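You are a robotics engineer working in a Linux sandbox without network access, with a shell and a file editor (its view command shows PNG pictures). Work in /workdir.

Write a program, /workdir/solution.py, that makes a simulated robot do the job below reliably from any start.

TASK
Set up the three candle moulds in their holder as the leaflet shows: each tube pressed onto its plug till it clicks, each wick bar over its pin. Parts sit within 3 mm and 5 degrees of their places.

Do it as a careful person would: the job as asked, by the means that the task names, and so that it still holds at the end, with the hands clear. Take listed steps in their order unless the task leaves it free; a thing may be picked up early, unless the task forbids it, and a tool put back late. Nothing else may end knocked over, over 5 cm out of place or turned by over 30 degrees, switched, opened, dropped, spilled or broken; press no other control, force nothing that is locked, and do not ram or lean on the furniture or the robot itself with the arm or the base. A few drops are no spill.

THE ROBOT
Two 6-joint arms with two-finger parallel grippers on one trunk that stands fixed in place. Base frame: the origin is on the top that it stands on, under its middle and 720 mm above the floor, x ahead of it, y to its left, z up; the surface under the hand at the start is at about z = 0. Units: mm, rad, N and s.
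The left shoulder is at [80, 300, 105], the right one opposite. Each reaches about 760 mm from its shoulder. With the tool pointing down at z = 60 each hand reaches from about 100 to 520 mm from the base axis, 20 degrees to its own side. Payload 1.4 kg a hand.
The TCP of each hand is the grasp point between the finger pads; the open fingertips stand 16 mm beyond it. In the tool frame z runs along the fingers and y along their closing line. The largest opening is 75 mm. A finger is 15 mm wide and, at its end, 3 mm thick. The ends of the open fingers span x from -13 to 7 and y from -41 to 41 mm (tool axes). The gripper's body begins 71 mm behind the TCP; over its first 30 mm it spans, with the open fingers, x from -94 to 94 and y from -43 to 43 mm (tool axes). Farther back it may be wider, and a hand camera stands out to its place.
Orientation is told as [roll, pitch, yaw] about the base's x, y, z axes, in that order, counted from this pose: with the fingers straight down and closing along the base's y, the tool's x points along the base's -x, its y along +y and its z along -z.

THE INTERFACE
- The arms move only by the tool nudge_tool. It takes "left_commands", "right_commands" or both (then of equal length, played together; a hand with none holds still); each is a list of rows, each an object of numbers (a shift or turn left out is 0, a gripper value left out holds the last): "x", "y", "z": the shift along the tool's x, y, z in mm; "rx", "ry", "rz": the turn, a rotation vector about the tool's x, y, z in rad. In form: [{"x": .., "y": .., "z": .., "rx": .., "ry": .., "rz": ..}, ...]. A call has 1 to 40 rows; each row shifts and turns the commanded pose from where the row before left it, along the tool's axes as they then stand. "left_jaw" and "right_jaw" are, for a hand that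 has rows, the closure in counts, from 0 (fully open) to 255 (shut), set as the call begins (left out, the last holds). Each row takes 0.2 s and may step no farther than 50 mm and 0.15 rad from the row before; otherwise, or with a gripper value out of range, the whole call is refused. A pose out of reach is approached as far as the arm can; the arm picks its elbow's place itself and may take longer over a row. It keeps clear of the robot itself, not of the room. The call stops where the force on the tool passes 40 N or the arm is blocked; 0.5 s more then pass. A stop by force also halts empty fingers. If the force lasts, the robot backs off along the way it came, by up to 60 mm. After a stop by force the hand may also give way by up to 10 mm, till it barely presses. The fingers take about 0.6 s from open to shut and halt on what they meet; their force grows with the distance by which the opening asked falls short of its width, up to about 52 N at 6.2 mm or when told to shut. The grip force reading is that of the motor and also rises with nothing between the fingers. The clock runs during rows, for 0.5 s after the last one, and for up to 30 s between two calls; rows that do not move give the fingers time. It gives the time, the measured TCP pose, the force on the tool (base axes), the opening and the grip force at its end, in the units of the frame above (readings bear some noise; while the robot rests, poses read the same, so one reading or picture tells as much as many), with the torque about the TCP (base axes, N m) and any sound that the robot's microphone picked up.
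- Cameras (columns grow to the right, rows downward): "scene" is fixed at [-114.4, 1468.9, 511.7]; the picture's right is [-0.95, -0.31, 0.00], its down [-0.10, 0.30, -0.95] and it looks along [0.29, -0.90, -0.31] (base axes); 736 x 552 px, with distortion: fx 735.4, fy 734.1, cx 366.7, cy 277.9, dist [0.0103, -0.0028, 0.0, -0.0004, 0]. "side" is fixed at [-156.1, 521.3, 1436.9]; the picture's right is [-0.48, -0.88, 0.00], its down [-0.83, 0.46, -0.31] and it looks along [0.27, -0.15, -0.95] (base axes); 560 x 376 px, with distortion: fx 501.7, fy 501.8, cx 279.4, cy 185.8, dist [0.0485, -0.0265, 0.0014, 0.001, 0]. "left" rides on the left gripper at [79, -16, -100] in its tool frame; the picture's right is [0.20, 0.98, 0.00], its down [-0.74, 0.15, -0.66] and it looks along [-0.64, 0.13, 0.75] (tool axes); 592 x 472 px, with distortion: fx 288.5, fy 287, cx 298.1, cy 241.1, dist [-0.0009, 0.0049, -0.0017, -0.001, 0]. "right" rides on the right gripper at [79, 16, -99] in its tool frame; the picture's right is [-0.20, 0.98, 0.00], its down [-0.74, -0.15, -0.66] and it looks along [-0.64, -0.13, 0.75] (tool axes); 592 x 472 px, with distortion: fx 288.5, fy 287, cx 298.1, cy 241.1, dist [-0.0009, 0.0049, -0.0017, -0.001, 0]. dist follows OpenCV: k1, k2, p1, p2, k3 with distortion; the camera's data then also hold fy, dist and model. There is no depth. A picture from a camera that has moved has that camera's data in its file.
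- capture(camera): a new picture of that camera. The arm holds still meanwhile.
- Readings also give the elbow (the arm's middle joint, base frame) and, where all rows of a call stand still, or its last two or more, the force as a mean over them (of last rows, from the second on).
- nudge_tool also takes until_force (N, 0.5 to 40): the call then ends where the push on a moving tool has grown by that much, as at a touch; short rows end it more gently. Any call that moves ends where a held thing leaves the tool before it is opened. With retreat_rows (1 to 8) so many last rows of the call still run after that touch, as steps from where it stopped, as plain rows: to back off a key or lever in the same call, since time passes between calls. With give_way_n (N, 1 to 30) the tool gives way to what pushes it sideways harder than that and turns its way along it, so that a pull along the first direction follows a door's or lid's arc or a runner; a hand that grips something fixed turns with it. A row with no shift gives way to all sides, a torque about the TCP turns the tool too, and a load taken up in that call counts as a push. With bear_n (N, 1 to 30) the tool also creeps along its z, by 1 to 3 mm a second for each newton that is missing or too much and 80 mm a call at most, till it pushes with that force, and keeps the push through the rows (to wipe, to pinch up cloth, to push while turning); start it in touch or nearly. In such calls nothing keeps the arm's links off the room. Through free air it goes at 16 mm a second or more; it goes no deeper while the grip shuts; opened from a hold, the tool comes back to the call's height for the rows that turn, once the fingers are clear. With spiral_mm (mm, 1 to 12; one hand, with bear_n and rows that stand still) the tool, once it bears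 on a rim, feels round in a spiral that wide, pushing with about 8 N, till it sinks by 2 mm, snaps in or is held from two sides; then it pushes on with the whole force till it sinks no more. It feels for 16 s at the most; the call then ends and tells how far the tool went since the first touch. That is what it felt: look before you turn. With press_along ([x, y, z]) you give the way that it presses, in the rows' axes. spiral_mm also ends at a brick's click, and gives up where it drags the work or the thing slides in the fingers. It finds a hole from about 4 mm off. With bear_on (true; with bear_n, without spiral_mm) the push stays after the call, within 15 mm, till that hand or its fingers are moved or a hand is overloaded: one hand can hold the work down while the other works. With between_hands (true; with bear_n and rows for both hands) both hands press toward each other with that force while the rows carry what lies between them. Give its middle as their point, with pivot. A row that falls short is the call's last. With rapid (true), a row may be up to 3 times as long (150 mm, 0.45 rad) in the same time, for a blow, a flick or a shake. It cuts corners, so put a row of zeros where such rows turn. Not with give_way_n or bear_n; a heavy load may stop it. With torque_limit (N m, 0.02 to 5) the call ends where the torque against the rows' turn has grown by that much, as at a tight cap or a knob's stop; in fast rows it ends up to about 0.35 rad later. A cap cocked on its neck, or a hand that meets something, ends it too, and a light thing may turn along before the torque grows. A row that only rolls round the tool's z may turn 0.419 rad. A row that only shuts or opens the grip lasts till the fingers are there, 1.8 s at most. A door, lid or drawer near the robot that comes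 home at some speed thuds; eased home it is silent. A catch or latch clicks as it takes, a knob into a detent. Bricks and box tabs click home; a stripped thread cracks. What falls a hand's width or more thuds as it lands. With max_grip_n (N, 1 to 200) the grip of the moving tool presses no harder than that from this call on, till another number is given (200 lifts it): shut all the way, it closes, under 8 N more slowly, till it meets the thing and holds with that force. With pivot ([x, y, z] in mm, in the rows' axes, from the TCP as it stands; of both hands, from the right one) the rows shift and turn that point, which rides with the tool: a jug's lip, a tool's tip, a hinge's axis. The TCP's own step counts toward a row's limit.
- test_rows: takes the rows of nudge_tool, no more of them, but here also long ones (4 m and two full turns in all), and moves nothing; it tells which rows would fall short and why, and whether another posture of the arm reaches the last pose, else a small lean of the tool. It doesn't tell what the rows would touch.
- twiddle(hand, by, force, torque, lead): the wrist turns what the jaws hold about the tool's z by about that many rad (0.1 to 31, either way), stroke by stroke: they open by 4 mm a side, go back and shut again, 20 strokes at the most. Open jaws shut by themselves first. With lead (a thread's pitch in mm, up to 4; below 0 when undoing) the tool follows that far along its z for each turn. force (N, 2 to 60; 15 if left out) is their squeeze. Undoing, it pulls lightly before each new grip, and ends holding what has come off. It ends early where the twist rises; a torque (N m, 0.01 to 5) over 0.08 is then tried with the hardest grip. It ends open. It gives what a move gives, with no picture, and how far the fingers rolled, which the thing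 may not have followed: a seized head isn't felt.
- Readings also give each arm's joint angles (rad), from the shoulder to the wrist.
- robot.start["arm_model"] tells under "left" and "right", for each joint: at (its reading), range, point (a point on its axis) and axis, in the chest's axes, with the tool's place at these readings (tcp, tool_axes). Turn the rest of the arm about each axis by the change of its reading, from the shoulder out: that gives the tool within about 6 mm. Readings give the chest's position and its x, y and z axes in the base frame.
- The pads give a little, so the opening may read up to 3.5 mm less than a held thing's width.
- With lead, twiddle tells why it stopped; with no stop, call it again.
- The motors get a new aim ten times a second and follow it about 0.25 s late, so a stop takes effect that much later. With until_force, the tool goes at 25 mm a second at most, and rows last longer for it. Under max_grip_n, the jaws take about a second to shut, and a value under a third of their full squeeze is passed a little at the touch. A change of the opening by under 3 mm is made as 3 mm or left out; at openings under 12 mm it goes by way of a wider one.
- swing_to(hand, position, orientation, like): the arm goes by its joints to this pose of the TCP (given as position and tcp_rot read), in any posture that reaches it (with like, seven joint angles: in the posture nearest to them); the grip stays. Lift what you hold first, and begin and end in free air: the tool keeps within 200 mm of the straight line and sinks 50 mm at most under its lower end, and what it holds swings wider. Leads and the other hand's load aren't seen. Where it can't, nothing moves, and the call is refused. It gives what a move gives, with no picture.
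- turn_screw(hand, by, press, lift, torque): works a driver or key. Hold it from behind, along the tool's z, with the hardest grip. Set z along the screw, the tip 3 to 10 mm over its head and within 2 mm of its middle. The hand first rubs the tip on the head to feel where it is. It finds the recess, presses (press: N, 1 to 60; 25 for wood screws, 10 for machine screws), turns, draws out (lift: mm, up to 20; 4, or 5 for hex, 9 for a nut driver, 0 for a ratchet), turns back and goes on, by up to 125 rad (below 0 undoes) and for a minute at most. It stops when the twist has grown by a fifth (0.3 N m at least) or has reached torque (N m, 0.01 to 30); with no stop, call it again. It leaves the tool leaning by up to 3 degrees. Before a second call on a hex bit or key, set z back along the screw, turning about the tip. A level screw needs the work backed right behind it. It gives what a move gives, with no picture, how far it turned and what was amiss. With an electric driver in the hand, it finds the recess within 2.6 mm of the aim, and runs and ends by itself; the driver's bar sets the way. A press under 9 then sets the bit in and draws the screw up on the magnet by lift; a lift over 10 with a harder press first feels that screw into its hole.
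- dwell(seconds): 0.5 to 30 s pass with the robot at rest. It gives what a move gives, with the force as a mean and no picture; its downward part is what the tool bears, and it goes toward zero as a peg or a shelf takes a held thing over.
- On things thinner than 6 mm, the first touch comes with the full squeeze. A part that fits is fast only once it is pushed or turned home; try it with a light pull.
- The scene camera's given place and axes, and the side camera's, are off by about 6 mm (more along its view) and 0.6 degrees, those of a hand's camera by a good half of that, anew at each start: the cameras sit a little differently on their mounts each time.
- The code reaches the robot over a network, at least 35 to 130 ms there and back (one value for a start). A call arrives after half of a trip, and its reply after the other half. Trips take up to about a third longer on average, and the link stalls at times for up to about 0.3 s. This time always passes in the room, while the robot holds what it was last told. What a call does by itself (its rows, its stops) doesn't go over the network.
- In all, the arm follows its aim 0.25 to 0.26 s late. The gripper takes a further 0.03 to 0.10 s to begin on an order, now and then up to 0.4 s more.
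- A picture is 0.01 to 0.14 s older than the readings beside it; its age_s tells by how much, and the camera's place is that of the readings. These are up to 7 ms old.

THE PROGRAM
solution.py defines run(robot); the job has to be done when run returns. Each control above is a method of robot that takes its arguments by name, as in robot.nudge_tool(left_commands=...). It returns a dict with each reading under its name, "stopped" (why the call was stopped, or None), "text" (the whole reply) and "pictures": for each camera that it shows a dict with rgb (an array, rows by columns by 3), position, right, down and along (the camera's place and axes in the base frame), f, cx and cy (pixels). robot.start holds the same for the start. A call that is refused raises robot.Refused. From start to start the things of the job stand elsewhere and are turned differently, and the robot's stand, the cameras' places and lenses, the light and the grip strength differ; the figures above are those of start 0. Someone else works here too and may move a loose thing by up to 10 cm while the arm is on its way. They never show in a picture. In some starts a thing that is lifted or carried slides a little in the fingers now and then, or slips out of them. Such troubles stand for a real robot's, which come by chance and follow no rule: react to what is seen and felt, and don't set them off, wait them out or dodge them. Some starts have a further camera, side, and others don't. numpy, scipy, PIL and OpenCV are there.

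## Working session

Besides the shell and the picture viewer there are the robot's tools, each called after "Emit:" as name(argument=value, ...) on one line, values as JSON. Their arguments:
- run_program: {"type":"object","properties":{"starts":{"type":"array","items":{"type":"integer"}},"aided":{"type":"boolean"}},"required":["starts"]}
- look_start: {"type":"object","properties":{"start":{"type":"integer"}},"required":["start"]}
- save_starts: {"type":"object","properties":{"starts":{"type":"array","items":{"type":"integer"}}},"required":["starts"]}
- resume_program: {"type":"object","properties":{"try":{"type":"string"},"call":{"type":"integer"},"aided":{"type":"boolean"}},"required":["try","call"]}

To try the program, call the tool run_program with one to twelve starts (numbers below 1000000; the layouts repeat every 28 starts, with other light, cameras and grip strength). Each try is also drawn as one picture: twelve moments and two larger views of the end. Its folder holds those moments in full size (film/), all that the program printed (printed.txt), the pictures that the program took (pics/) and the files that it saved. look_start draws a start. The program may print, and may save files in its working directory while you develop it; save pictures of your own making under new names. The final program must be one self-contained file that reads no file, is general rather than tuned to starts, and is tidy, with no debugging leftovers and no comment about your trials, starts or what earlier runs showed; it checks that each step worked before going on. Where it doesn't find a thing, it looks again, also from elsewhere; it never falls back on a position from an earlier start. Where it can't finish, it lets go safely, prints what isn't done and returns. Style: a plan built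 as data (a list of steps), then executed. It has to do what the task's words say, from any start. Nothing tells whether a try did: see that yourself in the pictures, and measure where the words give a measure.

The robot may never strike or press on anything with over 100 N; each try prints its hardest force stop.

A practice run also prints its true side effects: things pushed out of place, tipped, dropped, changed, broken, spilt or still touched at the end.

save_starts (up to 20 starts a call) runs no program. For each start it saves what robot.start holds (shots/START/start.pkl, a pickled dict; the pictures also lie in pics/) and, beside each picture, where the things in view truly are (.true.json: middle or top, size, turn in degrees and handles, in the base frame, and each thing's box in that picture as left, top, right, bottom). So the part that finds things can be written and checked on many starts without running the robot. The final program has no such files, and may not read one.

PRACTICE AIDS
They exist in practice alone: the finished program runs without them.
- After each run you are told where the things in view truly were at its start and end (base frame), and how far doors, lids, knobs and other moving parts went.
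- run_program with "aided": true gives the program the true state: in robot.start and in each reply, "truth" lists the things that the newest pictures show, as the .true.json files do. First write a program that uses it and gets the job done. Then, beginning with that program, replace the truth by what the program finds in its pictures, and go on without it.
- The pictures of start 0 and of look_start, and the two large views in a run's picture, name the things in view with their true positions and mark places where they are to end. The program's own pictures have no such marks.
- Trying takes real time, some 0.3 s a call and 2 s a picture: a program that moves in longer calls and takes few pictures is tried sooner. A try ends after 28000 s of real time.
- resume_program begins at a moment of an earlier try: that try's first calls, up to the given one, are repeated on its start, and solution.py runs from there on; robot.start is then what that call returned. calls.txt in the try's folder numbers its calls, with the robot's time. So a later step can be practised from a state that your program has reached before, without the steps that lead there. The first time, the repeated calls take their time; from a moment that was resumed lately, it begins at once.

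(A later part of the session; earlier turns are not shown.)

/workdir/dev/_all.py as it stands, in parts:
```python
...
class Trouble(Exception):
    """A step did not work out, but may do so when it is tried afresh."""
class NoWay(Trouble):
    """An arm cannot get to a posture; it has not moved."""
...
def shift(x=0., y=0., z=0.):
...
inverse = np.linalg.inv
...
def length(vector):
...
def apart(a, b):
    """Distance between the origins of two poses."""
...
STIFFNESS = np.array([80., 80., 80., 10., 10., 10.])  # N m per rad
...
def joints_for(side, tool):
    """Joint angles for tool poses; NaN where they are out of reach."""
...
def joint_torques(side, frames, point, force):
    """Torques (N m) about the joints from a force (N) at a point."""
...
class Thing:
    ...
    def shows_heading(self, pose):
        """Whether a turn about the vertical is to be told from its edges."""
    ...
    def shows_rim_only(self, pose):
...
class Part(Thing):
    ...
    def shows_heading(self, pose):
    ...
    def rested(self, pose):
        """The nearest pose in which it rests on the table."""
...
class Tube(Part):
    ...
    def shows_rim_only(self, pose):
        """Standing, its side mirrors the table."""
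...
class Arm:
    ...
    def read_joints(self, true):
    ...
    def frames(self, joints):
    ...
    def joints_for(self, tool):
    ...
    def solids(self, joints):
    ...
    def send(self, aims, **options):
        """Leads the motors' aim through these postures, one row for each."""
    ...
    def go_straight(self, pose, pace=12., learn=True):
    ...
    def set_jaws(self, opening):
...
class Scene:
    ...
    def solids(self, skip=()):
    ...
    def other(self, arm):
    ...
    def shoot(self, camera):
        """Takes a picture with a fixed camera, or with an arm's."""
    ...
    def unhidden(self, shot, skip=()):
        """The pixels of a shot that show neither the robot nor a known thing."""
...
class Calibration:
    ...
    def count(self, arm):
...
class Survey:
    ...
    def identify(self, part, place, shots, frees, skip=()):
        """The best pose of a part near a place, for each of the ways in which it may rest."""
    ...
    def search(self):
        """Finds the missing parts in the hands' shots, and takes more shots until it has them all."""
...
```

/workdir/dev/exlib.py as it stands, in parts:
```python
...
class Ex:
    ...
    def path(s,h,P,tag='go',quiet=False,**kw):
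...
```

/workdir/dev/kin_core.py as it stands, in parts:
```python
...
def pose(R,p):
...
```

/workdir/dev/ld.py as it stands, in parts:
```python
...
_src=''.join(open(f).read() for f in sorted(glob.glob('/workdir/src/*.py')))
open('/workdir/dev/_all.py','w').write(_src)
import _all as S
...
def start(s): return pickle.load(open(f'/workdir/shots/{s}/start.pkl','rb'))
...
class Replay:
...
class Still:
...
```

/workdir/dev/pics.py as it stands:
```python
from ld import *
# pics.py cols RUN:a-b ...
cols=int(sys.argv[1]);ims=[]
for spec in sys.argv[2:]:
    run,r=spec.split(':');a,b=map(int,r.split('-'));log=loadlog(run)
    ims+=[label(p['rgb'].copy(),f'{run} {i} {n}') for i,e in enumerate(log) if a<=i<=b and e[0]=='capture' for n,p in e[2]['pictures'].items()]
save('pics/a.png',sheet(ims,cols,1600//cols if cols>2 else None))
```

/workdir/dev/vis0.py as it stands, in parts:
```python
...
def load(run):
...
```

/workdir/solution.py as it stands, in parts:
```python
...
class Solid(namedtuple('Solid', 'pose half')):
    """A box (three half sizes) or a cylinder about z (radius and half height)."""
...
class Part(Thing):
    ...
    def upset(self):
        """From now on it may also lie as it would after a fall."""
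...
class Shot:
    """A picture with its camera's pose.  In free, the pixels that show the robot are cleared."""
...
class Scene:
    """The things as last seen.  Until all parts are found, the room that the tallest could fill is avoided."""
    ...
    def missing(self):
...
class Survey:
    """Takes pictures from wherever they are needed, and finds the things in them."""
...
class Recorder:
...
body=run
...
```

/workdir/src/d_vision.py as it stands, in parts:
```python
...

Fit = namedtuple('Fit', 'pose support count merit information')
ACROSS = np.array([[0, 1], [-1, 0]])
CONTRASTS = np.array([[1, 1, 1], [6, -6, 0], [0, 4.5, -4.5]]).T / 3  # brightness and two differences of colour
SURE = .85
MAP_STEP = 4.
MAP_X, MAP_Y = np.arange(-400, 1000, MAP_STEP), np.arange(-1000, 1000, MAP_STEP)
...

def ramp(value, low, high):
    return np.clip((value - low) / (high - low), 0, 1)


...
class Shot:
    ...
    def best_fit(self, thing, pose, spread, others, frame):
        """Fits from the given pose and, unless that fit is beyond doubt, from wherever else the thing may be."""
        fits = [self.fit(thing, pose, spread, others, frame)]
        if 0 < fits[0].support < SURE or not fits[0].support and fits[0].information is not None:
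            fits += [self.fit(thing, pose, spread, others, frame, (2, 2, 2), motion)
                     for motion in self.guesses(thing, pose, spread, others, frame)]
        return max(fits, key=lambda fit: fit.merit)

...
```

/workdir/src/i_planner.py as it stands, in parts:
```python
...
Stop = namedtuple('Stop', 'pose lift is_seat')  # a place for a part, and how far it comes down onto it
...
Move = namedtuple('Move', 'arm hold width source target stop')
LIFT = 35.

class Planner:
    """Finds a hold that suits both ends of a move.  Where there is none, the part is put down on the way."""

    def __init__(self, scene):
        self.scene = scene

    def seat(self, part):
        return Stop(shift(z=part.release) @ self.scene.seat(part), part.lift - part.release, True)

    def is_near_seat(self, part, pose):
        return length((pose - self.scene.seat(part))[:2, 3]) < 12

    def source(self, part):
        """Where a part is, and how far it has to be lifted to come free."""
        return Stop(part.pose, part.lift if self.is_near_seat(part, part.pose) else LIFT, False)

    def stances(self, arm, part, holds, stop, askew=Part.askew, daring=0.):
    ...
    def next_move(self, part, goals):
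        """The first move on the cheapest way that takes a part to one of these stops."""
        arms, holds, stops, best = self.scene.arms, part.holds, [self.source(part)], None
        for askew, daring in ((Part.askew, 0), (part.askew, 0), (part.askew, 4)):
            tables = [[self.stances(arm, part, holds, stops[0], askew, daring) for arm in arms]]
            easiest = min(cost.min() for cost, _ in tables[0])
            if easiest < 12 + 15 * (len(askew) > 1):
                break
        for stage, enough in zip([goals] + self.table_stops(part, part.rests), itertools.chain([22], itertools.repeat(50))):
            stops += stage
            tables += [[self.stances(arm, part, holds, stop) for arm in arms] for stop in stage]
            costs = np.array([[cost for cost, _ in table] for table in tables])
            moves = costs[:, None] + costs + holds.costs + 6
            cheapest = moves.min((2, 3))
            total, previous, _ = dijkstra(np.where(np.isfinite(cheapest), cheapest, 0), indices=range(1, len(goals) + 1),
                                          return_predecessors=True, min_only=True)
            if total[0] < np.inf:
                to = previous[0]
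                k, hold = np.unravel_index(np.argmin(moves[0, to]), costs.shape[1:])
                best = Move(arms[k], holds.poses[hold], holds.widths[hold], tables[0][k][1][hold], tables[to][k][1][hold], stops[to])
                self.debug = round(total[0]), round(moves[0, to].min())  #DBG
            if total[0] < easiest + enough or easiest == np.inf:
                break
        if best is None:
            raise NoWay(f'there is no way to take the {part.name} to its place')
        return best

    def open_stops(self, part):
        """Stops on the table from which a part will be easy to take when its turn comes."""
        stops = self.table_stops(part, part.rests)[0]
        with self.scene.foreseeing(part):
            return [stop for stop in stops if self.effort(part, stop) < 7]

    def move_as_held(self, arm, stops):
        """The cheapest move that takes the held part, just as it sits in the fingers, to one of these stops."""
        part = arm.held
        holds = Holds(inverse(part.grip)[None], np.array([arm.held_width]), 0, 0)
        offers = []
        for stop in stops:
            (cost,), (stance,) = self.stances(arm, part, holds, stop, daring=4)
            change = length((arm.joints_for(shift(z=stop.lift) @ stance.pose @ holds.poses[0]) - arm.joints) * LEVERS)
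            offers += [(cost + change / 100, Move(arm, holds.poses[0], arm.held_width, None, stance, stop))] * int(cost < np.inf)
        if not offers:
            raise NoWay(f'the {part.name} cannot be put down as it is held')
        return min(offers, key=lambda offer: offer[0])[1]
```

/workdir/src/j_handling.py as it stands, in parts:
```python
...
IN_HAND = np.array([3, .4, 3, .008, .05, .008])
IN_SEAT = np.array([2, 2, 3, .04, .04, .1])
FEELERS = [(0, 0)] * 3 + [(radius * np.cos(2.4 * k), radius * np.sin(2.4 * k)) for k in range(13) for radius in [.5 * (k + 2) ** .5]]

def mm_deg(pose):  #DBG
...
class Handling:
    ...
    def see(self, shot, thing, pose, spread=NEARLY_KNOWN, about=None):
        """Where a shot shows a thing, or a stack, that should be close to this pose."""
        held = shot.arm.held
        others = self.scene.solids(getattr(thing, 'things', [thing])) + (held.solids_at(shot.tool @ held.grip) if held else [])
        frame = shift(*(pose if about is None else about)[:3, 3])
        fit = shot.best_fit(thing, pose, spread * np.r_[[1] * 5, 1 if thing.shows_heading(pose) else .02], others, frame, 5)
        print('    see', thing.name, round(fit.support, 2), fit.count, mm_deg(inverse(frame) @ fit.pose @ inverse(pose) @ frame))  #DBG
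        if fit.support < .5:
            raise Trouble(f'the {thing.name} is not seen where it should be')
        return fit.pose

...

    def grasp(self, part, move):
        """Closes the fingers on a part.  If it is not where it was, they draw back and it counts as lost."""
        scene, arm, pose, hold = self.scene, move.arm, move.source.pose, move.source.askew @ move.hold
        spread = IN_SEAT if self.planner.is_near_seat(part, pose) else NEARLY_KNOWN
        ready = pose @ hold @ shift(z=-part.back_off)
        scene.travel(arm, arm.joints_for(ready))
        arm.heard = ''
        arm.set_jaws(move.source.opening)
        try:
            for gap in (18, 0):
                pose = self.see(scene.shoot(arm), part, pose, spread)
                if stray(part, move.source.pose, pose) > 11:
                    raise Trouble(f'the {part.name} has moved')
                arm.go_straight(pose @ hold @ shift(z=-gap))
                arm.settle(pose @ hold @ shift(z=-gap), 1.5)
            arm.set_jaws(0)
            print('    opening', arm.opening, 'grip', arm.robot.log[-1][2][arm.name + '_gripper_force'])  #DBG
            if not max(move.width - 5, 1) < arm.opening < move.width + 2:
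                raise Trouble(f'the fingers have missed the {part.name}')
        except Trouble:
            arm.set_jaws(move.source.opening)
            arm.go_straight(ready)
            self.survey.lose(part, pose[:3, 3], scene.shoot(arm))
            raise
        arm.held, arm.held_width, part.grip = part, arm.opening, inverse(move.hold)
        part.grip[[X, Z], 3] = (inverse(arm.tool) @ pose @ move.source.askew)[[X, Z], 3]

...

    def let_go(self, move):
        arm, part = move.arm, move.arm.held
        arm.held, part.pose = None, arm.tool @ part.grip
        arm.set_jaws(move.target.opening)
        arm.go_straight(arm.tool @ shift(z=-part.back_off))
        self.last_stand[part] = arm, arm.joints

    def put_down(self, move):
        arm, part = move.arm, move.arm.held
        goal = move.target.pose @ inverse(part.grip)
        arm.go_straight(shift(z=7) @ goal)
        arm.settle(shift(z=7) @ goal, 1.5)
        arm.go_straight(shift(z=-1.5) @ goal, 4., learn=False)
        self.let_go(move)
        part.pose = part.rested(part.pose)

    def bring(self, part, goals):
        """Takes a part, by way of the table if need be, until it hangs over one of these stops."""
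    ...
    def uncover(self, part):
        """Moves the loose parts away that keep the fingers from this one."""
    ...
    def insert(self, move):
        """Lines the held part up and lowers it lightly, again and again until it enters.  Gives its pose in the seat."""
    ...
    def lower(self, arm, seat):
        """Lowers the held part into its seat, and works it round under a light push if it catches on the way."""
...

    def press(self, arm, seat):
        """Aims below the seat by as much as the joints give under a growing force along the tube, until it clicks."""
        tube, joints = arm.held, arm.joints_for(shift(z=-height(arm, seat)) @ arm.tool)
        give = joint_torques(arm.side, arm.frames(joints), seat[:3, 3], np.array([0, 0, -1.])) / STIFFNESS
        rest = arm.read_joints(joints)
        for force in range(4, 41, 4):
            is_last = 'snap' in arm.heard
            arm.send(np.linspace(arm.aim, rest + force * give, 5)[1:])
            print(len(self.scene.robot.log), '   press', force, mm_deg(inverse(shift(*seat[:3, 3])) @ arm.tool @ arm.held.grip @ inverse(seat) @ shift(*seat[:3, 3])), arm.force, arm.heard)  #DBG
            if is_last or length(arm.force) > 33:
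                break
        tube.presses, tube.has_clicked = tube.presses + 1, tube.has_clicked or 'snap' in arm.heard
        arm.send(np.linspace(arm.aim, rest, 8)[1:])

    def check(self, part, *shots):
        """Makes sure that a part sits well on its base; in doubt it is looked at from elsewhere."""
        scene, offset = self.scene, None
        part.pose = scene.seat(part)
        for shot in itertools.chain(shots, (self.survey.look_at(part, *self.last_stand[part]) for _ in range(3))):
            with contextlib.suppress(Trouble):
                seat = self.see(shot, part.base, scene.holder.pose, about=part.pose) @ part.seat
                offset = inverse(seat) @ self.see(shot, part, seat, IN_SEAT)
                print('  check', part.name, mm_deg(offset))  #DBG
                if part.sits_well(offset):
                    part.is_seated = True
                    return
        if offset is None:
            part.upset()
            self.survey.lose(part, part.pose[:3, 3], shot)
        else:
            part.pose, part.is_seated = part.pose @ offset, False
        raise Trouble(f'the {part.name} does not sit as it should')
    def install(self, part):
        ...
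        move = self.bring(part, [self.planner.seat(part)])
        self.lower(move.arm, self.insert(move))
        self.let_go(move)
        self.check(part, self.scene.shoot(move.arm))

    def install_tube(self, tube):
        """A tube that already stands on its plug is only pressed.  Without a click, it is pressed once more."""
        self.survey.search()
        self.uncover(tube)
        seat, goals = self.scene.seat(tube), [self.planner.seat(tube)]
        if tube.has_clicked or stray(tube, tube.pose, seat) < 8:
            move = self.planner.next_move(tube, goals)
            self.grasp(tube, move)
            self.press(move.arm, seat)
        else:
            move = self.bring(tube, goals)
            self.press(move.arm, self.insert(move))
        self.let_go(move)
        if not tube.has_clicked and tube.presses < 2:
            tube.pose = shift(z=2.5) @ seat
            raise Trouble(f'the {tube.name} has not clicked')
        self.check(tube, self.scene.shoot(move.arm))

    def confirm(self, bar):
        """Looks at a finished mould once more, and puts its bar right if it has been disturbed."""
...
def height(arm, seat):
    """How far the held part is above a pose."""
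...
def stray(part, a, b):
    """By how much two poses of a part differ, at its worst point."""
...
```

```bash
cd /workdir; cat > dev/ed.py <<'E'
def sub(p,old,new,n=1):
    p='/workdir/src/'+p;s=open(p).read()
    assert s.count(old)==n,(p,s.count(old),old)
    open(p,'w').write(s.replace(old,new))
def block(p,start,end,new):
    p='/workdir/src/'+p;s=open(p).read()
    a=s.index(start);b=s.index(end,a+1) if end else len(s)
    open(p,'w').write(s[:a]+new+s[b:])
E
cat > /tmp/e.py <<'E'
import sys;sys.path.insert(0,'/workdir/dev')
from ed import *
sub('d_vision.py',"if 0 < fits[0].support < SURE or not fits[0].support and fits[0].information is not None:","if fits[0].information is not None and fits[0].support < .85:")
sub('d_vision.py',"\nSURE = .85","")
sub('d_vision.py',"Fit = namedtuple('Fit', 'pose support count merit information')\n","")
sub('d_vision.py',"def ramp(value",'''class Fit(namedtuple('Fit', 'pose support count merit information')):
    """support is the share of a thing's edges that the picture shows; merit also weighs their number and the odds of the pose."""

    @property
    def is_good(self):
        return self.support > .52 and self.merit > 2


def ramp(value''')
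block('j_handling.py',"        fit = shot.best_fit(thing, pose, spread * np.r_","    def grasp(",'''        fit = shot.best_fit(thing, pose, spread * np.r_[[1] * 5, 1 if thing.shows_heading(pose) else .02], others, frame)
        print('    see', thing.name, round(fit.support, 2), round(fit.merit, 1), mm_deg(inverse(frame) @ fit.pose @ inverse(pose) @ frame))  #DBG
        if not fit.is_good:
            raise Trouble(f'the {thing.name} is not seen where it should be')
        return fit.pose

    def see_held(self, shot):
        """Finds how the part sits between the fingers."""
        part = shot.arm.held
        for spread in (IN_HAND, SLID):
            fit = shot.best_fit(part, shot.tool @ part.grip, spread, self.scene.solids(), shot.tool)
            print('    held', part.name, round(fit.support, 2), round(fit.merit, 1), mm_deg(inverse(shot.tool) @ fit.pose @ inverse(part.grip)))  #DBG
            if fit.is_good:
                part.grip = inverse(shot.tool) @ fit.pose
                return
        raise Trouble(f'the {part.name} is not seen in the hand')

''')
sub('j_handling.py',"IN_SEAT = np.array([2, 2, 3, .04, .04, .1])\n","SLID = np.array([6, .5, 6, .02, .2, .02])\nIN_SEAT = np.array([2, 2, 3, .04, .04, .1])\n")
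block('j_handling.py',"    def press(self","    def check(",'''    def press(self, move, seat):
        """Aims below the seat by as much as the joints give under a growing force along the tube, and lets go after the click."""
        arm, tube = move.arm, move.arm.held
        joints = arm.joints_for(shift(z=-height(arm, seat)) @ arm.tool)
        give = joint_torques(arm.side, arm.frames(joints), seat[:3, 3], np.array([0, 0, -1.])) / STIFFNESS
        rest, mm_per_newton = arm.read_joints(joints), apart(*arm.frames(np.array([joints, joints + give]))[5])
        step = min(4, 17 / mm_per_newton)
        with contextlib.suppress(Trouble):
            for force in np.arange(step, min(41, 125 / mm_per_newton), step):
                is_last = 'snap' in arm.heard
                arm.send(np.linspace(arm.aim, rest + force * give, 5)[1:])
                print(len(self.scene.robot.log), '   press', round(force), mm_deg(inverse(shift(*seat[:3, 3])) @ arm.tool @ arm.held.grip @ inverse(seat) @ shift(*seat[:3, 3])), arm.force, arm.heard)  #DBG
                if is_last or length(arm.force) > 33:
                    break
            arm.send(np.linspace(arm.aim, rest, 8)[1:])
        tube.presses, tube.has_clicked = tube.presses + 1, tube.has_clicked or 'snap' in arm.heard
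        self.let_go(move, shift(z=0 if tube.has_clicked else 2.5) @ self.scene.seat(tube))

''')
block('j_handling.py',"    def let_go(self","    def put_down(",'''    def let_go(self, move, pose):
        arm, part = move.arm, move.arm.held
        arm.held, part.pose = None, pose
        arm.set_jaws(move.target.opening)
        arm.go_straight(arm.tool @ shift(z=-part.back_off))
        self.last_stand[part] = arm, arm.joints

''')
sub('j_handling.py',"""        self.let_go(move)
        part.pose = part.rested(part.pose)
""","""        self.let_go(move, part.rested(arm.tool @ part.grip))
""")
block('j_handling.py',"        self.lower(move.arm, self.insert(move))","    def confirm(",'''        self.lower(move.arm, self.insert(move))
        self.let_go(move, self.scene.seat(part))
        self.check(part, self.scene.shoot(move.arm))

    def install_tube(self, tube):
        """Sets a tube on its plug and presses it.  If it does not click, it is gripped from above and pressed again."""
        self.survey.search()
        for _ in range(3):
            if tube.presses or stray(tube, tube.pose, self.scene.seat(tube)) < 8:
                move = self.planner.move_to_press(tube)
                self.grasp(tube, move)
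                self.press(move, self.scene.seat(tube))
            else:
                self.uncover(tube)
                move = self.bring(tube, [self.planner.seat(tube)])
                self.press(move, self.insert(move))
            if tube.has_clicked:
                return self.check(tube, self.scene.shoot(move.arm))
        self.check(tube, self.scene.shoot(move.arm))

''')
sub('i_planner.py',"[:2, 3]) < 12","[:2, 3]) < 35")
sub('i_planner.py',"""        return Stop(part.pose, part.lift if self.is_near_seat(part, part.pose) else LIFT, False)
""","""        above_seat = (part.pose - self.scene.seat(part))[Z, 3]
        return Stop(part.pose, max(part.lift - above_seat, 15) if self.is_near_seat(part, part.pose) else LIFT, False)
""")
sub('i_planner.py',"    def open_stops(self",'''    def move_to_press(self, tube):
        """A move that leaves a tube on its plug, in a hold that is as nearly from above as can be."""
        holds, stop, offers = tube.holds, Stop(tube.pose, 0., True), []
        for arm in self.scene.arms:
            costs, stances = self.stances(arm, tube, holds, stop, daring=2)
            offers += [(cost, Move(arm, hold, width, stance, stance, stop)) for cost, hold, width, stance
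                       in zip(costs + holds.costs + 2 * holds.seat_costs, holds.poses, holds.widths, stances)]
        return cheapest(offers, f'the {tube.name} cannot be gripped on its plug')

    def open_stops(self''')
block('i_planner.py',"            offers += [(cost + change / 100",None,'''            offers.append((cost + change / 100, Move(arm, holds.poses[0], arm.held_width, None, stance, stop)))
        return cheapest(offers, f'the {part.name} cannot be put down as it is held')


''')
sub('i_planner.py',"class Planner:",'''def cheapest(offers, excuse):
    offers = [offer for offer in offers if offer[0] < np.inf]
    if not offers:
        raise NoWay(excuse)
    return min(offers, key=lambda offer: offer[0])[1]


class Planner:''')
sub('i_planner.py',"""            cheapest = moves.min((2, 3))
            total, previous, _ = dijkstra(np.where(np.isfinite(cheapest), cheapest, 0),""","""            least = moves.min((2, 3))
            total, previous, _ = dijkstra(np.where(np.isfinite(least), least, 0),""")
E
python3 /tmp/e.py; sed -n 1,400p runs/016_start6/printed.txt | grep -n -A14 "^2[67][0-9] move slim tube\|^30[0-9] move slim tube" | head -80
```

```text
108:268 move slim tube right w 36.0 hold [3.06 0.   7.57] -50 from [ 418.5  -296.39   18.  ] to [380.  20.  65.] False (29, 13)
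109-    see slim tube 0.41 73 [-2.3   1.68 -1.38 -0.43  0.26 -0.08]
110-274 Trouble in the step "press the slim tube onto its plug": the slim tube is not seen where it should be
111-   missing ['slim tube']
112-   missing ['slim tube']
113-   missing ['slim tube']
114-   missing ['slim tube']
115-   missing ['slim tube']
116-   missing ['slim tube']
117-   missing ['slim tube']
118-   missing ['slim tube']
119-   missing ['slim tube']
120-   missing ['slim tube']
121-   missing ['slim tube']
122-   missing ['slim tube']
--
124:304 move slim tube right w 36.0 hold [3.06 0.   7.57] -50 from [ 413.3  -298.82   18.  ] to [380.  20.  65.] False (29, 13)
125-    see slim tube 0.73 129 [ 0.88  0.68 -0.73 -0.47  0.29 -0.5 ]
126-    see slim tube 0.43 74 [-1.44  0.13  0.69 -0.1   0.06  0.51]
127-312 Trouble in the step "press the slim tube onto its plug": the slim tube is not seen where it should be
128-   missing ['slim tube']
129-   missing ['slim tube']
130-   missing ['slim tube']
131-   missing ['slim tube']
132-   missing ['slim tube']
133-   missing ['slim tube']
134-   missing ['slim tube']
135-   missing ['slim tube']
136-   missing ['slim tube']
137-   missing ['slim tube']
138-   missing ['slim tube']
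```

```bash
cd /workdir; OMP_NUM_THREADS=1 python3 dev/pics.py 4 016_start6:273-303
```

```text
(no output)
```

View /workdir/pics/a.png

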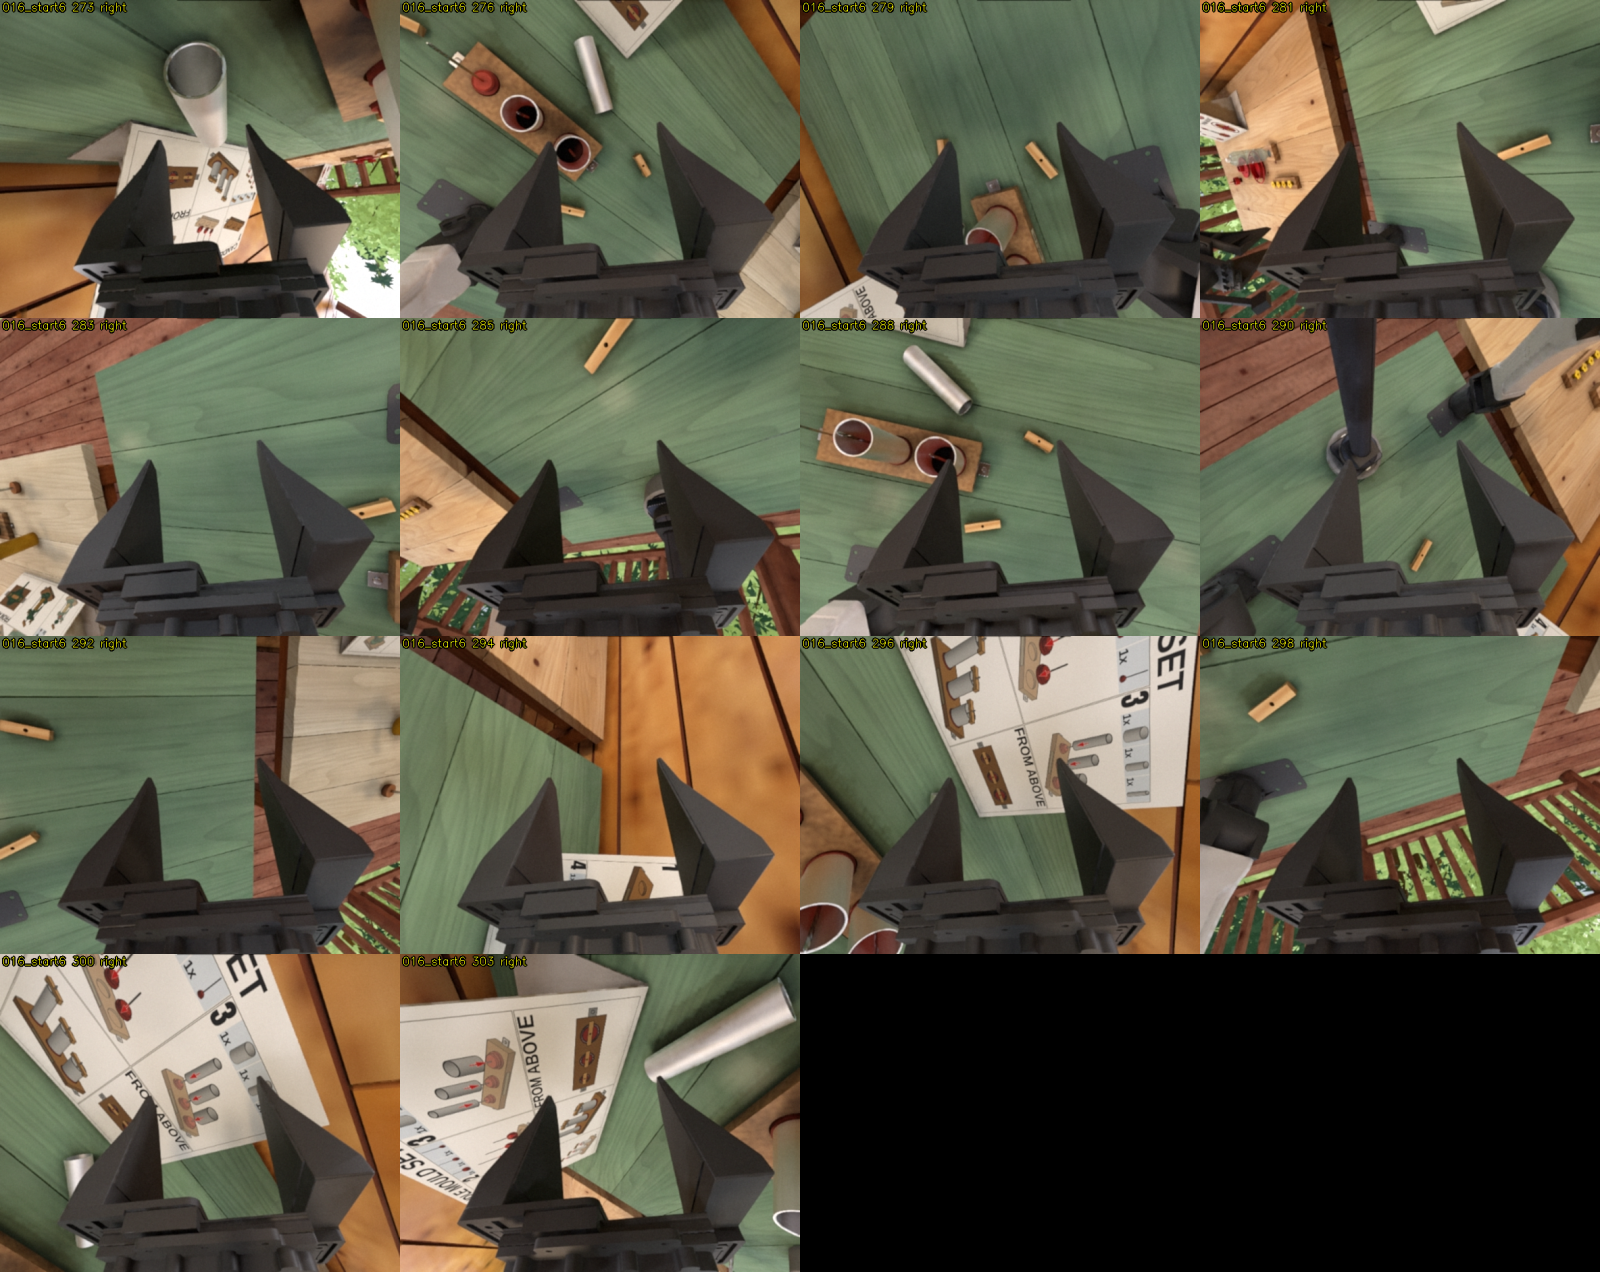

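```bash
cd /workdir; cat > dev/finds.py <<'E'
"""finds.py RUN...  replays runs and stores every find_parts call in finds/RUN.pkl"""
import sys,glob,pickle,types,io,contextlib,numpy as np,cv2,os
from ld import Replay,End
from multiprocessing import Pool
def one(run):
    d=sorted(glob.glob(f'/workdir/runs/{run}*'))[0];m=types.ModuleType('old');exec(open(d+'/solution.py').read(),m.__dict__)
    r=Replay(run);rec=m.Recorder(r);out=[];pngs={};keep=[];fp=m.Survey.find_parts;ins=m.Survey.inspect;la=m.Survey.look_at;last={}
    def pack(s):
        if id(s) not in pngs: pngs[id(s)]=cv2.imencode('.png',s.rgb)[1];keep.append(s)
        return dict(png=pngs[id(s)],free=cv2.imencode('.png',s.free)[1],shot={k:getattr(s,k) for k in ('pose','focal','centre','distortion','tool','opening')})
    def state(sc): return {t.name:(None if t.pose is None else t.pose.copy(),getattr(t,'is_seated',0),getattr(t,'is_upset',0)) for t in [sc.holder,sc.leaflet]+sc.parts}
    def find_parts(s,shots):
        c=dict(run=run,call=r.i,kind='find',shots=[pack(x) for x in shots],state=state(s.scene),table=tuple(s.scene.table),clue=s.clue)
        fp(s,shots);c['after']=state(s.scene);out.append(c)
    def look_at(s,part,*a):
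        shot=la(s,part,*a)
        if not s.scene.missing() and abs(part.pose[2,3]-part.rested(part.pose)[2,3])<1: out.append(dict(run=run,call=r.i,kind='inspect',part=part.name,shots=[pack(shot)],state=state(s.scene),table=tuple(s.scene.table),clue=s.clue))
        return shot
    m.Survey.find_parts=find_parts;m.Survey.look_at=look_at
    with contextlib.redirect_stdout(io.StringIO()):
        try: m.body(rec)
        except End: pass
    pickle.dump(out,open(f'/workdir/finds/{run}.pkl','wb'));return run,len(out),r.i,len(r.log)
if __name__=='__main__':
    os.makedirs('/workdir/finds',exist_ok=True)
    with Pool(2) as p:
        for x in p.imap(one,sys.argv[1:]): print(x,flush=True)
E
cat >> dev/ld.py <<'E'
def load_finds(*runs): return [c for r in runs or ('*',) for f in sorted(glob.glob(f'/workdir/finds/{r}.pkl')) for c in pickle.load(open(f,'rb'))]
def find_case(c):
    scene=Scene(Still([(0,0,start(0))]));sv=Survey(scene);scene.table=Solid(*c['table']);sv.clue=c['clue']
    for t in [scene.holder,scene.leaflet]+scene.parts:
        t.pose,t.is_seated,up=c['state'][t.name]
        if up: t.upset()
    for x in c['shots']:
        k=x['shot'];s=Shot(dict(rgb=cv2.imdecode(x['png'],1),f=k['focal'][0],fy=k['focal'][1],cx=k['centre'][0],cy=k['centre'][1],dist=k['distortion']),k['pose'])
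        s.free=cv2.imdecode(x['free'],0);s.tool=k['tool'];s.opening=k['opening'];s.arm=scene.arms[0];sv.shots.append(s)
    return scene,sv
E
time OMP_NUM_THREADS=1 python3 dev/finds.py 016_start6 016_start4 016_start3 016_start7 016_start10 016_start36
```

```text
('016_start6', 44, 487, 488)
('016_start4', 27, 477, 478)
('016_start3', 50, 568, 569)
('016_start7', 16, 415, 416)
('016_start10', 19, 448, 449)
('016_start36', 15, 399, 400)
real	5m52.539s
user	10m18.447s
sys	0m3.226s
```

```bash
cd /workdir; cat > dev/f4.py <<'E'
from ld import *
from multiprocessing import Pool
import io,contextlib
def one(c):
    scene,sv=find_case(c);t0=time.process_time();out=f"{c['run'][4:]} {c['call']} {c['kind']} n={len(sv.shots)}"
    if c['kind']=='find':
        miss=scene.missing();sv.find_parts(sv.shots)
        for p in miss:
            fs=sorted([f for f in sv.finds if f.part is p],key=lambda f:-f.score);old=c['after'][p.name][0]
            top=fs[0] if fs else None;nxt=[f for f in fs if apart(f.pose,top.pose)>35]
            out+=f" | {p.name.replace('middle','mid')} "+('-' if not fs else f"{top.score:.2f}/{nxt[0].score if nxt else 0:.2f}")+(' NO' if p.pose is None else '')+(' old-no' if old is None else '' if p.pose is None else f' d{apart(old,p.pose):.0f}')
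    else:
        part=[p for p in scene.parts if p.name==c['part']][0];last=part.pose
        finds=sv.recognise(part,sv.shots[0]) if hasattr(sv,'recognise') else [find for other in scene.parts if other.colour == part.colour and not other.is_seated for find in sv.identify(other, last[:2, 3], sv.shots, [scene.unhidden(sv.shots[0], [part])], [part]) if other is part or not other.shows_rim_only(find.pose)]
        finds.sort(key=lambda f:-f.score)
        out+=f' {part.name}: '+' '.join(f'{f.part.name} {f.score:.2f} d{apart(f.pose,last):.0f}' for f in finds[:2])
    return out+f' t={time.process_time()-t0:.1f}'
if __name__=='__main__':
    cs=[c for c in load_finds(*sys.argv[2:]) if c['kind']==sys.argv[1]]
    if sys.argv[1]=='find': cs=[c for c in cs if len(c['shots'])<5 or len(c['shots'])>15 or len(c['shots'])==8]
    with Pool(2) as p:
        for x in p.imap(one,cs): print(x,flush=True)
E
OMP_NUM_THREADS=1 python3 dev/f4.py find; OMP_NUM_THREADS=1 python3 dev/f4.py inspect
```

```text
start10 54 find n=22 | stout plug 0.84/0.49 d0 | mid plug 0.86/0.68 d0 | slim plug 0.84/0.75 d0 | stout tube 0.89/0.62 d0 | mid tube 0.95/0.63 d0 | slim tube 0.89/0.52 d0 | long bar 0.94/0.72 d0 | mid bar 0.90/0.77 d0 | short bar 0.91/0.75 d0 t=6.6
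start10 426 find n=1 | stout tube 0.46/0.00 NO old-no t=1.8
start10 428 find n=2 | stout tube 0.41/0.00 NO old-no t=2.4
start10 432 find n=3 | stout tube 0.41/0.00 NO old-no t=2.7
start10 434 find n=4 | stout tube 0.50/0.00 NO old-no t=2.6
start3 62 find n=25 | stout plug 0.80/0.57 d0 | mid plug 0.84/0.68 d0 | slim plug 0.82/0.70 d0 | stout tube 0.91/0.63 d0 | mid tube 0.91/0.72 d0 | slim tube 0.88/0.63 d0 | long bar 0.94/0.72 d0 | mid bar 0.90/0.78 d1 | short bar 0.88/0.74 d0 t=8.0
start3 234 find n=1 | mid tube 0.78/0.36 d0 t=0.5
start3 490 find n=1 | slim tube 0.56/0.52 NO old-no t=0.8
start3 492 find n=2 | slim tube 0.52/0.45 NO old-no t=1.0
start3 494 find n=3 | slim tube 0.52/0.45 NO old-no t=1.0
start3 496 find n=4 | slim tube 0.52/0.42 NO old-no t=1.0
start3 506 find n=8 | slim tube 0.47/0.37 NO old-no t=1.5
start3 524 find n=1 | slim tube 0.54/0.00 NO old-no t=0.3
start3 526 find n=2 | slim tube 0.52/0.50 NO old-no t=1.0
start3 528 find n=3 | slim tube 0.52/0.50 NO old-no t=1.0
start3 530 find n=4 | slim tube 0.50/0.49 NO t=1.2
start3 538 find n=1 | slim tube 0.46/0.46 NO old-no t=0.9
start3 541 find n=2 | slim tube 0.44/0.36 NO old-no t=1.3
start3 543 find n=3 | slim tube 0.44/0.41 NO old-no t=1.4
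start3 545 find n=4 | slim tube 0.44/0.41 NO old-no t=1.5
start3 553 find n=8 | slim tube 0.60/0.41 NO old-no t=1.7
start36 68 find n=27 | stout plug 0.86/0.55 d0 | mid plug 0.86/0.76 d0 | slim plug 0.78/0.66 d3 | stout tube 0.92/0.65 d0 | mid tube 0.89/0.62 d0 | slim tube 0.77/0.61 d10 | long bar 0.91/0.69 d0 | mid bar 0.88/0.81 d1 | short bar 0.89/0.80 d0 t=7.5
start36 280 find n=1 | slim tube 0.69/0.00 d0 t=0.4
start36 398 find n=1 | mid bar 0.65/0.59 d333 t=1.4
start4 49 find n=19 | stout plug 0.86/0.49 d0 | mid plug 0.75/0.72 d0 | slim plug 0.82/0.70 d0 | stout tube 0.88/0.58 d0 | mid tube 0.69/0.66 d0 | slim tube 0.88/0.63 d0 | long bar 0.91/0.77 d0 | mid bar 0.89/0.75 d0 | short bar 0.90/0.73 d0 t=5.8
start4 303 find n=1 | slim tube 0.50/0.50 NO old-no t=0.7
start4 306 find n=2 | slim tube 0.50/0.44 NO old-no t=1.0
start4 308 find n=3 | slim tube 0.52/0.50 NO old-no t=0.8
start4 312 find n=4 | slim tube 0.52/0.43 NO old-no t=0.7
start4 322 find n=8 | slim tube 0.64/0.43 d0 t=0.9
start4 336 find n=1 | slim tube 0.53/0.52 NO old-no t=1.0
start4 339 find n=2 | slim tube 0.57/0.39 NO old-no t=0.6
start4 341 find n=3 | slim tube 0.62/0.33 d0 t=0.6
start6 53 find n=21 | stout plug 0.90/0.50 d0 | mid plug 0.79/0.69 d0 | slim plug 0.71/0.66 d0 | stout tube 0.91/0.60 d0 | mid tube 0.78/0.70 d0 | slim tube 0.86/0.67 d0 | long bar 0.89/0.85 d0 | mid bar 0.92/0.77 d0 | short bar 0.90/0.80 d0 t=6.5
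start6 273 find n=1 | slim tube 0.19/0.00 NO old-no t=0.3
start6 276 find n=2 | slim tube 0.16/0.00 NO old-no t=0.5
start6 279 find n=3 | slim tube 0.16/0.00 NO old-no t=0.5
start6 281 find n=4 | slim tube 0.16/0.00 NO old-no t=0.5
start6 290 find n=8 | slim tube 0.14/0.00 NO old-no t=0.6
start6 311 find n=1 | slim tube 0.15/0.00 NO old-no t=0.6
start6 314 find n=2 | slim tube 0.13/0.00 NO old-no t=0.4
start6 316 find n=3 | slim tube 0.13/0.00 NO old-no t=0.3
start6 318 find n=4 | slim tube 0.13/0.00 NO old-no t=0.4
start6 326 find n=8 | slim tube 0.41/0.33 NO old-no t=0.9
start6 347 find n=1 | slim tube 0.95/0.00 d0 t=0.3
start7 55 find n=22 | stout plug 0.90/0.52 d0 | mid plug 0.80/0.72 d0 | slim plug 0.85/0.68 d0 | stout tube 0.96/0.60 d0 | mid tube 0.88/0.62 d0 | slim tube 0.91/0.57 d0 | long bar 0.89/0.70 d0 | mid bar 0.88/0.76 d0 | short bar 0.89/0.74 d0 t=6.3
start7 202 find n=1 | mid tube 0.66/0.00 d0 t=0.6
start10 56 inspect n=1 stout plug: stout plug 0.92 d1 middle plug 0.69 d6 t=0.1
start10 80 inspect n=1 middle plug: middle plug 0.88 d1 slim plug 0.63 d1 t=0.1
start10 105 inspect n=1 slim plug: slim plug 0.88 d1 t=0.0
start10 129 inspect n=1 stout tube: stout tube 0.98 d3 middle tube 0.57 d12 t=0.4
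start10 170 inspect n=1 stout tube: stout tube 0.95 d8 middle tube 0.60 d12 t=0.4
start10 213 inspect n=1 stout tube: stout tube 0.95 d1 middle tube 0.56 d10 t=0.4
start10 256 inspect n=1 stout tube: stout tube 0.97 d0 middle tube 0.55 d13 t=0.3
start10 299 inspect n=1 stout tube: stout tube 0.95 d1 middle tube 0.55 d10 t=0.4
start10 341 inspect n=1 stout tube: stout tube 0.92 d2 middle tube 0.59 d11 t=0.4
start10 383 inspect n=1 stout tube: stout tube 0.93 d1 middle tube 0.59 d10 t=0.4
start10 426 inspect n=1 stout tube: stout tube 0.43 d17 t=0.4
start3 66 inspect n=1 stout plug: stout plug 0.93 d0 middle plug 0.69 d5 t=0.1
start3 91 inspect n=1 middle plug: middle plug 0.90 d1 slim plug 0.69 d4 t=0.1
start3 114 inspect n=1 middle plug: middle plug 0.91 d16 slim plug 0.66 d14 t=0.1
start3 138 inspect n=1 slim plug: slim plug 0.86 d2 t=0.0
start3 166 inspect n=1 stout tube: stout tube 0.85 d3 middle tube 0.55 d8 t=0.3
start3 187 inspect n=1 stout tube: stout tube 0.99 d2 t=0.5
start3 216 inspect n=1 middle tube: middle tube 0.87 d3 slim tube 0.51 d28 t=0.3
start3 236 inspect n=1 middle tube: middle tube 0.66 d3 slim tube 0.54 d32 t=0.2
start3 258 inspect n=1 middle tube: middle tube 0.99 d3 t=0.3
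start3 291 inspect n=1 slim tube: slim tube 0.95 d2 t=0.2
start3 330 inspect n=1 slim tube: slim tube 0.97 d1 t=0.1
start3 372 inspect n=1 slim tube: slim tube 0.87 d1 t=0.2
start3 418 inspect n=1 slim tube: slim tube 0.96 d2 t=0.1
start3 461 inspect n=1 slim tube: slim tube 0.75 d7 t=0.1
start3 490 inspect n=1 slim tube: slim tube 0.58 d30 slim tube 0.35 d88 t=0.2
start3 532 inspect n=1 slim tube: slim tube 0.82 d3 t=0.1
start36 71 inspect n=1 stout plug: stout plug 0.88 d3 middle plug 0.72 d8 t=0.1
start36 96 inspect n=1 middle plug: middle plug 0.90 d4 slim plug 0.69 d3 t=0.1
start36 123 inspect n=1 slim plug: slim plug 0.86 d7 t=0.0
start36 149 inspect n=1 slim plug: slim plug 0.84 d15 t=0.0
start36 180 inspect n=1 stout tube: stout tube 0.88 d1 slim tube 0.51 d33 t=0.5
start36 197 inspect n=1 stout tube: stout tube 0.81 d5 t=0.4
start36 225 inspect n=1 middle tube: middle tube 0.86 d3 slim tube 0.58 d25 t=0.3
start36 248 inspect n=1 middle tube: middle tube 0.99 d1 t=0.3
start36 280 inspect n=1 slim tube: slim tube 0.57 d12 t=0.2
start36 303 inspect n=1 slim tube: slim tube 1.00 d3 t=0.1
start36 334 inspect n=1 long bar: long bar 0.95 d4 middle bar 0.82 d2 t=0.3
start36 359 inspect n=1 middle bar: middle bar 0.88 d1 short bar 0.73 d4 t=0.2
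start4 51 inspect n=1 middle bar: middle bar 0.95 d2 long bar 0.83 d2 t=0.3
start4 72 inspect n=1 stout plug: stout plug 0.89 d3 middle plug 0.72 d6 t=0.1
start4 128 inspect n=1 middle plug: middle plug 0.88 d2 slim plug 0.69 d6 t=0.1
start4 155 inspect n=1 slim plug: slim plug 0.91 d1 t=0.0
start4 180 inspect n=1 stout tube: stout tube 0.94 d3 middle tube 0.57 d10 t=0.4
start4 201 inspect n=1 stout tube: stout tube 0.96 d1 t=0.4
start4 233 inspect n=1 middle tube: middle tube 0.75 d4 slim tube 0.57 d21 t=0.3
start4 256 inspect n=1 middle tube: middle tube 0.95 d1 t=0.3
start4 292 inspect n=1 slim tube: slim tube 0.75 d0 t=0.1
start4 325 inspect n=1 slim tube: slim tube 0.68 d2 t=0.1
start4 343 inspect n=1 slim tube: slim tube 0.75 d4 t=0.1
start4 365 inspect n=1 slim tube: slim tube 0.99 d2 t=0.2
start4 399 inspect n=1 long bar: long bar 0.93 d1 middle bar 0.77 d4 t=0.3
start4 426 inspect n=1 middle bar: middle bar 0.91 d2 short bar 0.74 d0 t=0.2
start4 447 inspect n=1 short bar: short bar 0.95 d3 t=0.1
start6 56 inspect n=1 middle tube: middle tube 0.76 d10 slim tube 0.70 d16 t=0.4
start6 84 inspect n=1 stout plug: stout plug 0.91 d3 middle plug 0.70 d7 t=0.1
start6 107 inspect n=1 middle plug: middle plug 0.90 d6 slim plug 0.64 d6 t=0.1
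start6 134 inspect n=1 slim plug: slim plug 0.88 d7 t=0.0
start6 161 inspect n=1 stout tube: stout tube 0.88 d2 middle tube 0.50 d37 t=0.5
start6 182 inspect n=1 stout tube: stout tube 0.95 d3 t=0.4
start6 215 inspect n=1 middle tube: middle tube 0.88 d2 t=0.2
start6 235 inspect n=1 middle tube: middle tube 0.87 d5 t=0.3
start6 267 inspect n=1 slim tube: slim tube 0.78 d6 t=0.1
start6 303 inspect n=1 slim tube: slim tube 0.76 d26 t=0.1
start6 349 inspect n=1 slim tube: slim tube 0.87 d3 t=0.1
start6 372 inspect n=1 slim tube: slim tube 0.87 d4 t=0.1
start6 405 inspect n=1 long bar: long bar 0.91 d4 middle bar 0.79 d5 t=0.3
start6 432 inspect n=1 middle bar: middle bar 0.90 d2 short bar 0.73 d3 t=0.2
start6 456 inspect n=1 short bar: short bar 0.88 d1 t=0.1
start7 57 inspect n=1 stout plug: stout plug 0.90 d2 middle plug 0.64 d1 t=0.1
start7 85 inspect n=1 middle plug: middle plug 0.90 d2 slim plug 0.70 d8 t=0.1
start7 112 inspect n=1 slim plug: slim plug 0.90 d2 t=0.0
start7 136 inspect n=1 stout tube: stout tube 0.91 d1 slim tube 0.48 d12 t=0.5
start7 159 inspect n=1 stout tube: stout tube 0.70 d5 t=0.4
start7 196 inspect n=1 middle tube: middle tube 0.95 d4 slim tube 0.63 d20 t=0.3
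start7 205 inspect n=1 middle tube: middle tube 0.91 d7 slim tube 0.61 d21 t=0.3
start7 246 inspect n=1 middle tube: middle tube 0.98 d5 t=0.2
start7 280 inspect n=1 slim tube: slim tube 0.93 d3 t=0.2
start7 302 inspect n=1 slim tube: slim tube 0.97 d2 t=0.1
start7 334 inspect n=1 long bar: long bar 0.93 d1 middle bar 0.79 d5 t=0.3
start7 361 inspect n=1 middle bar: middle bar 0.91 d2 short bar 0.72 d7 t=0.2
start7 383 inspect n=1 short bar: short bar 0.87 d6 t=0.1
start7 386 inspect n=1 short bar: short bar 0.87 d2 t=0.1
```

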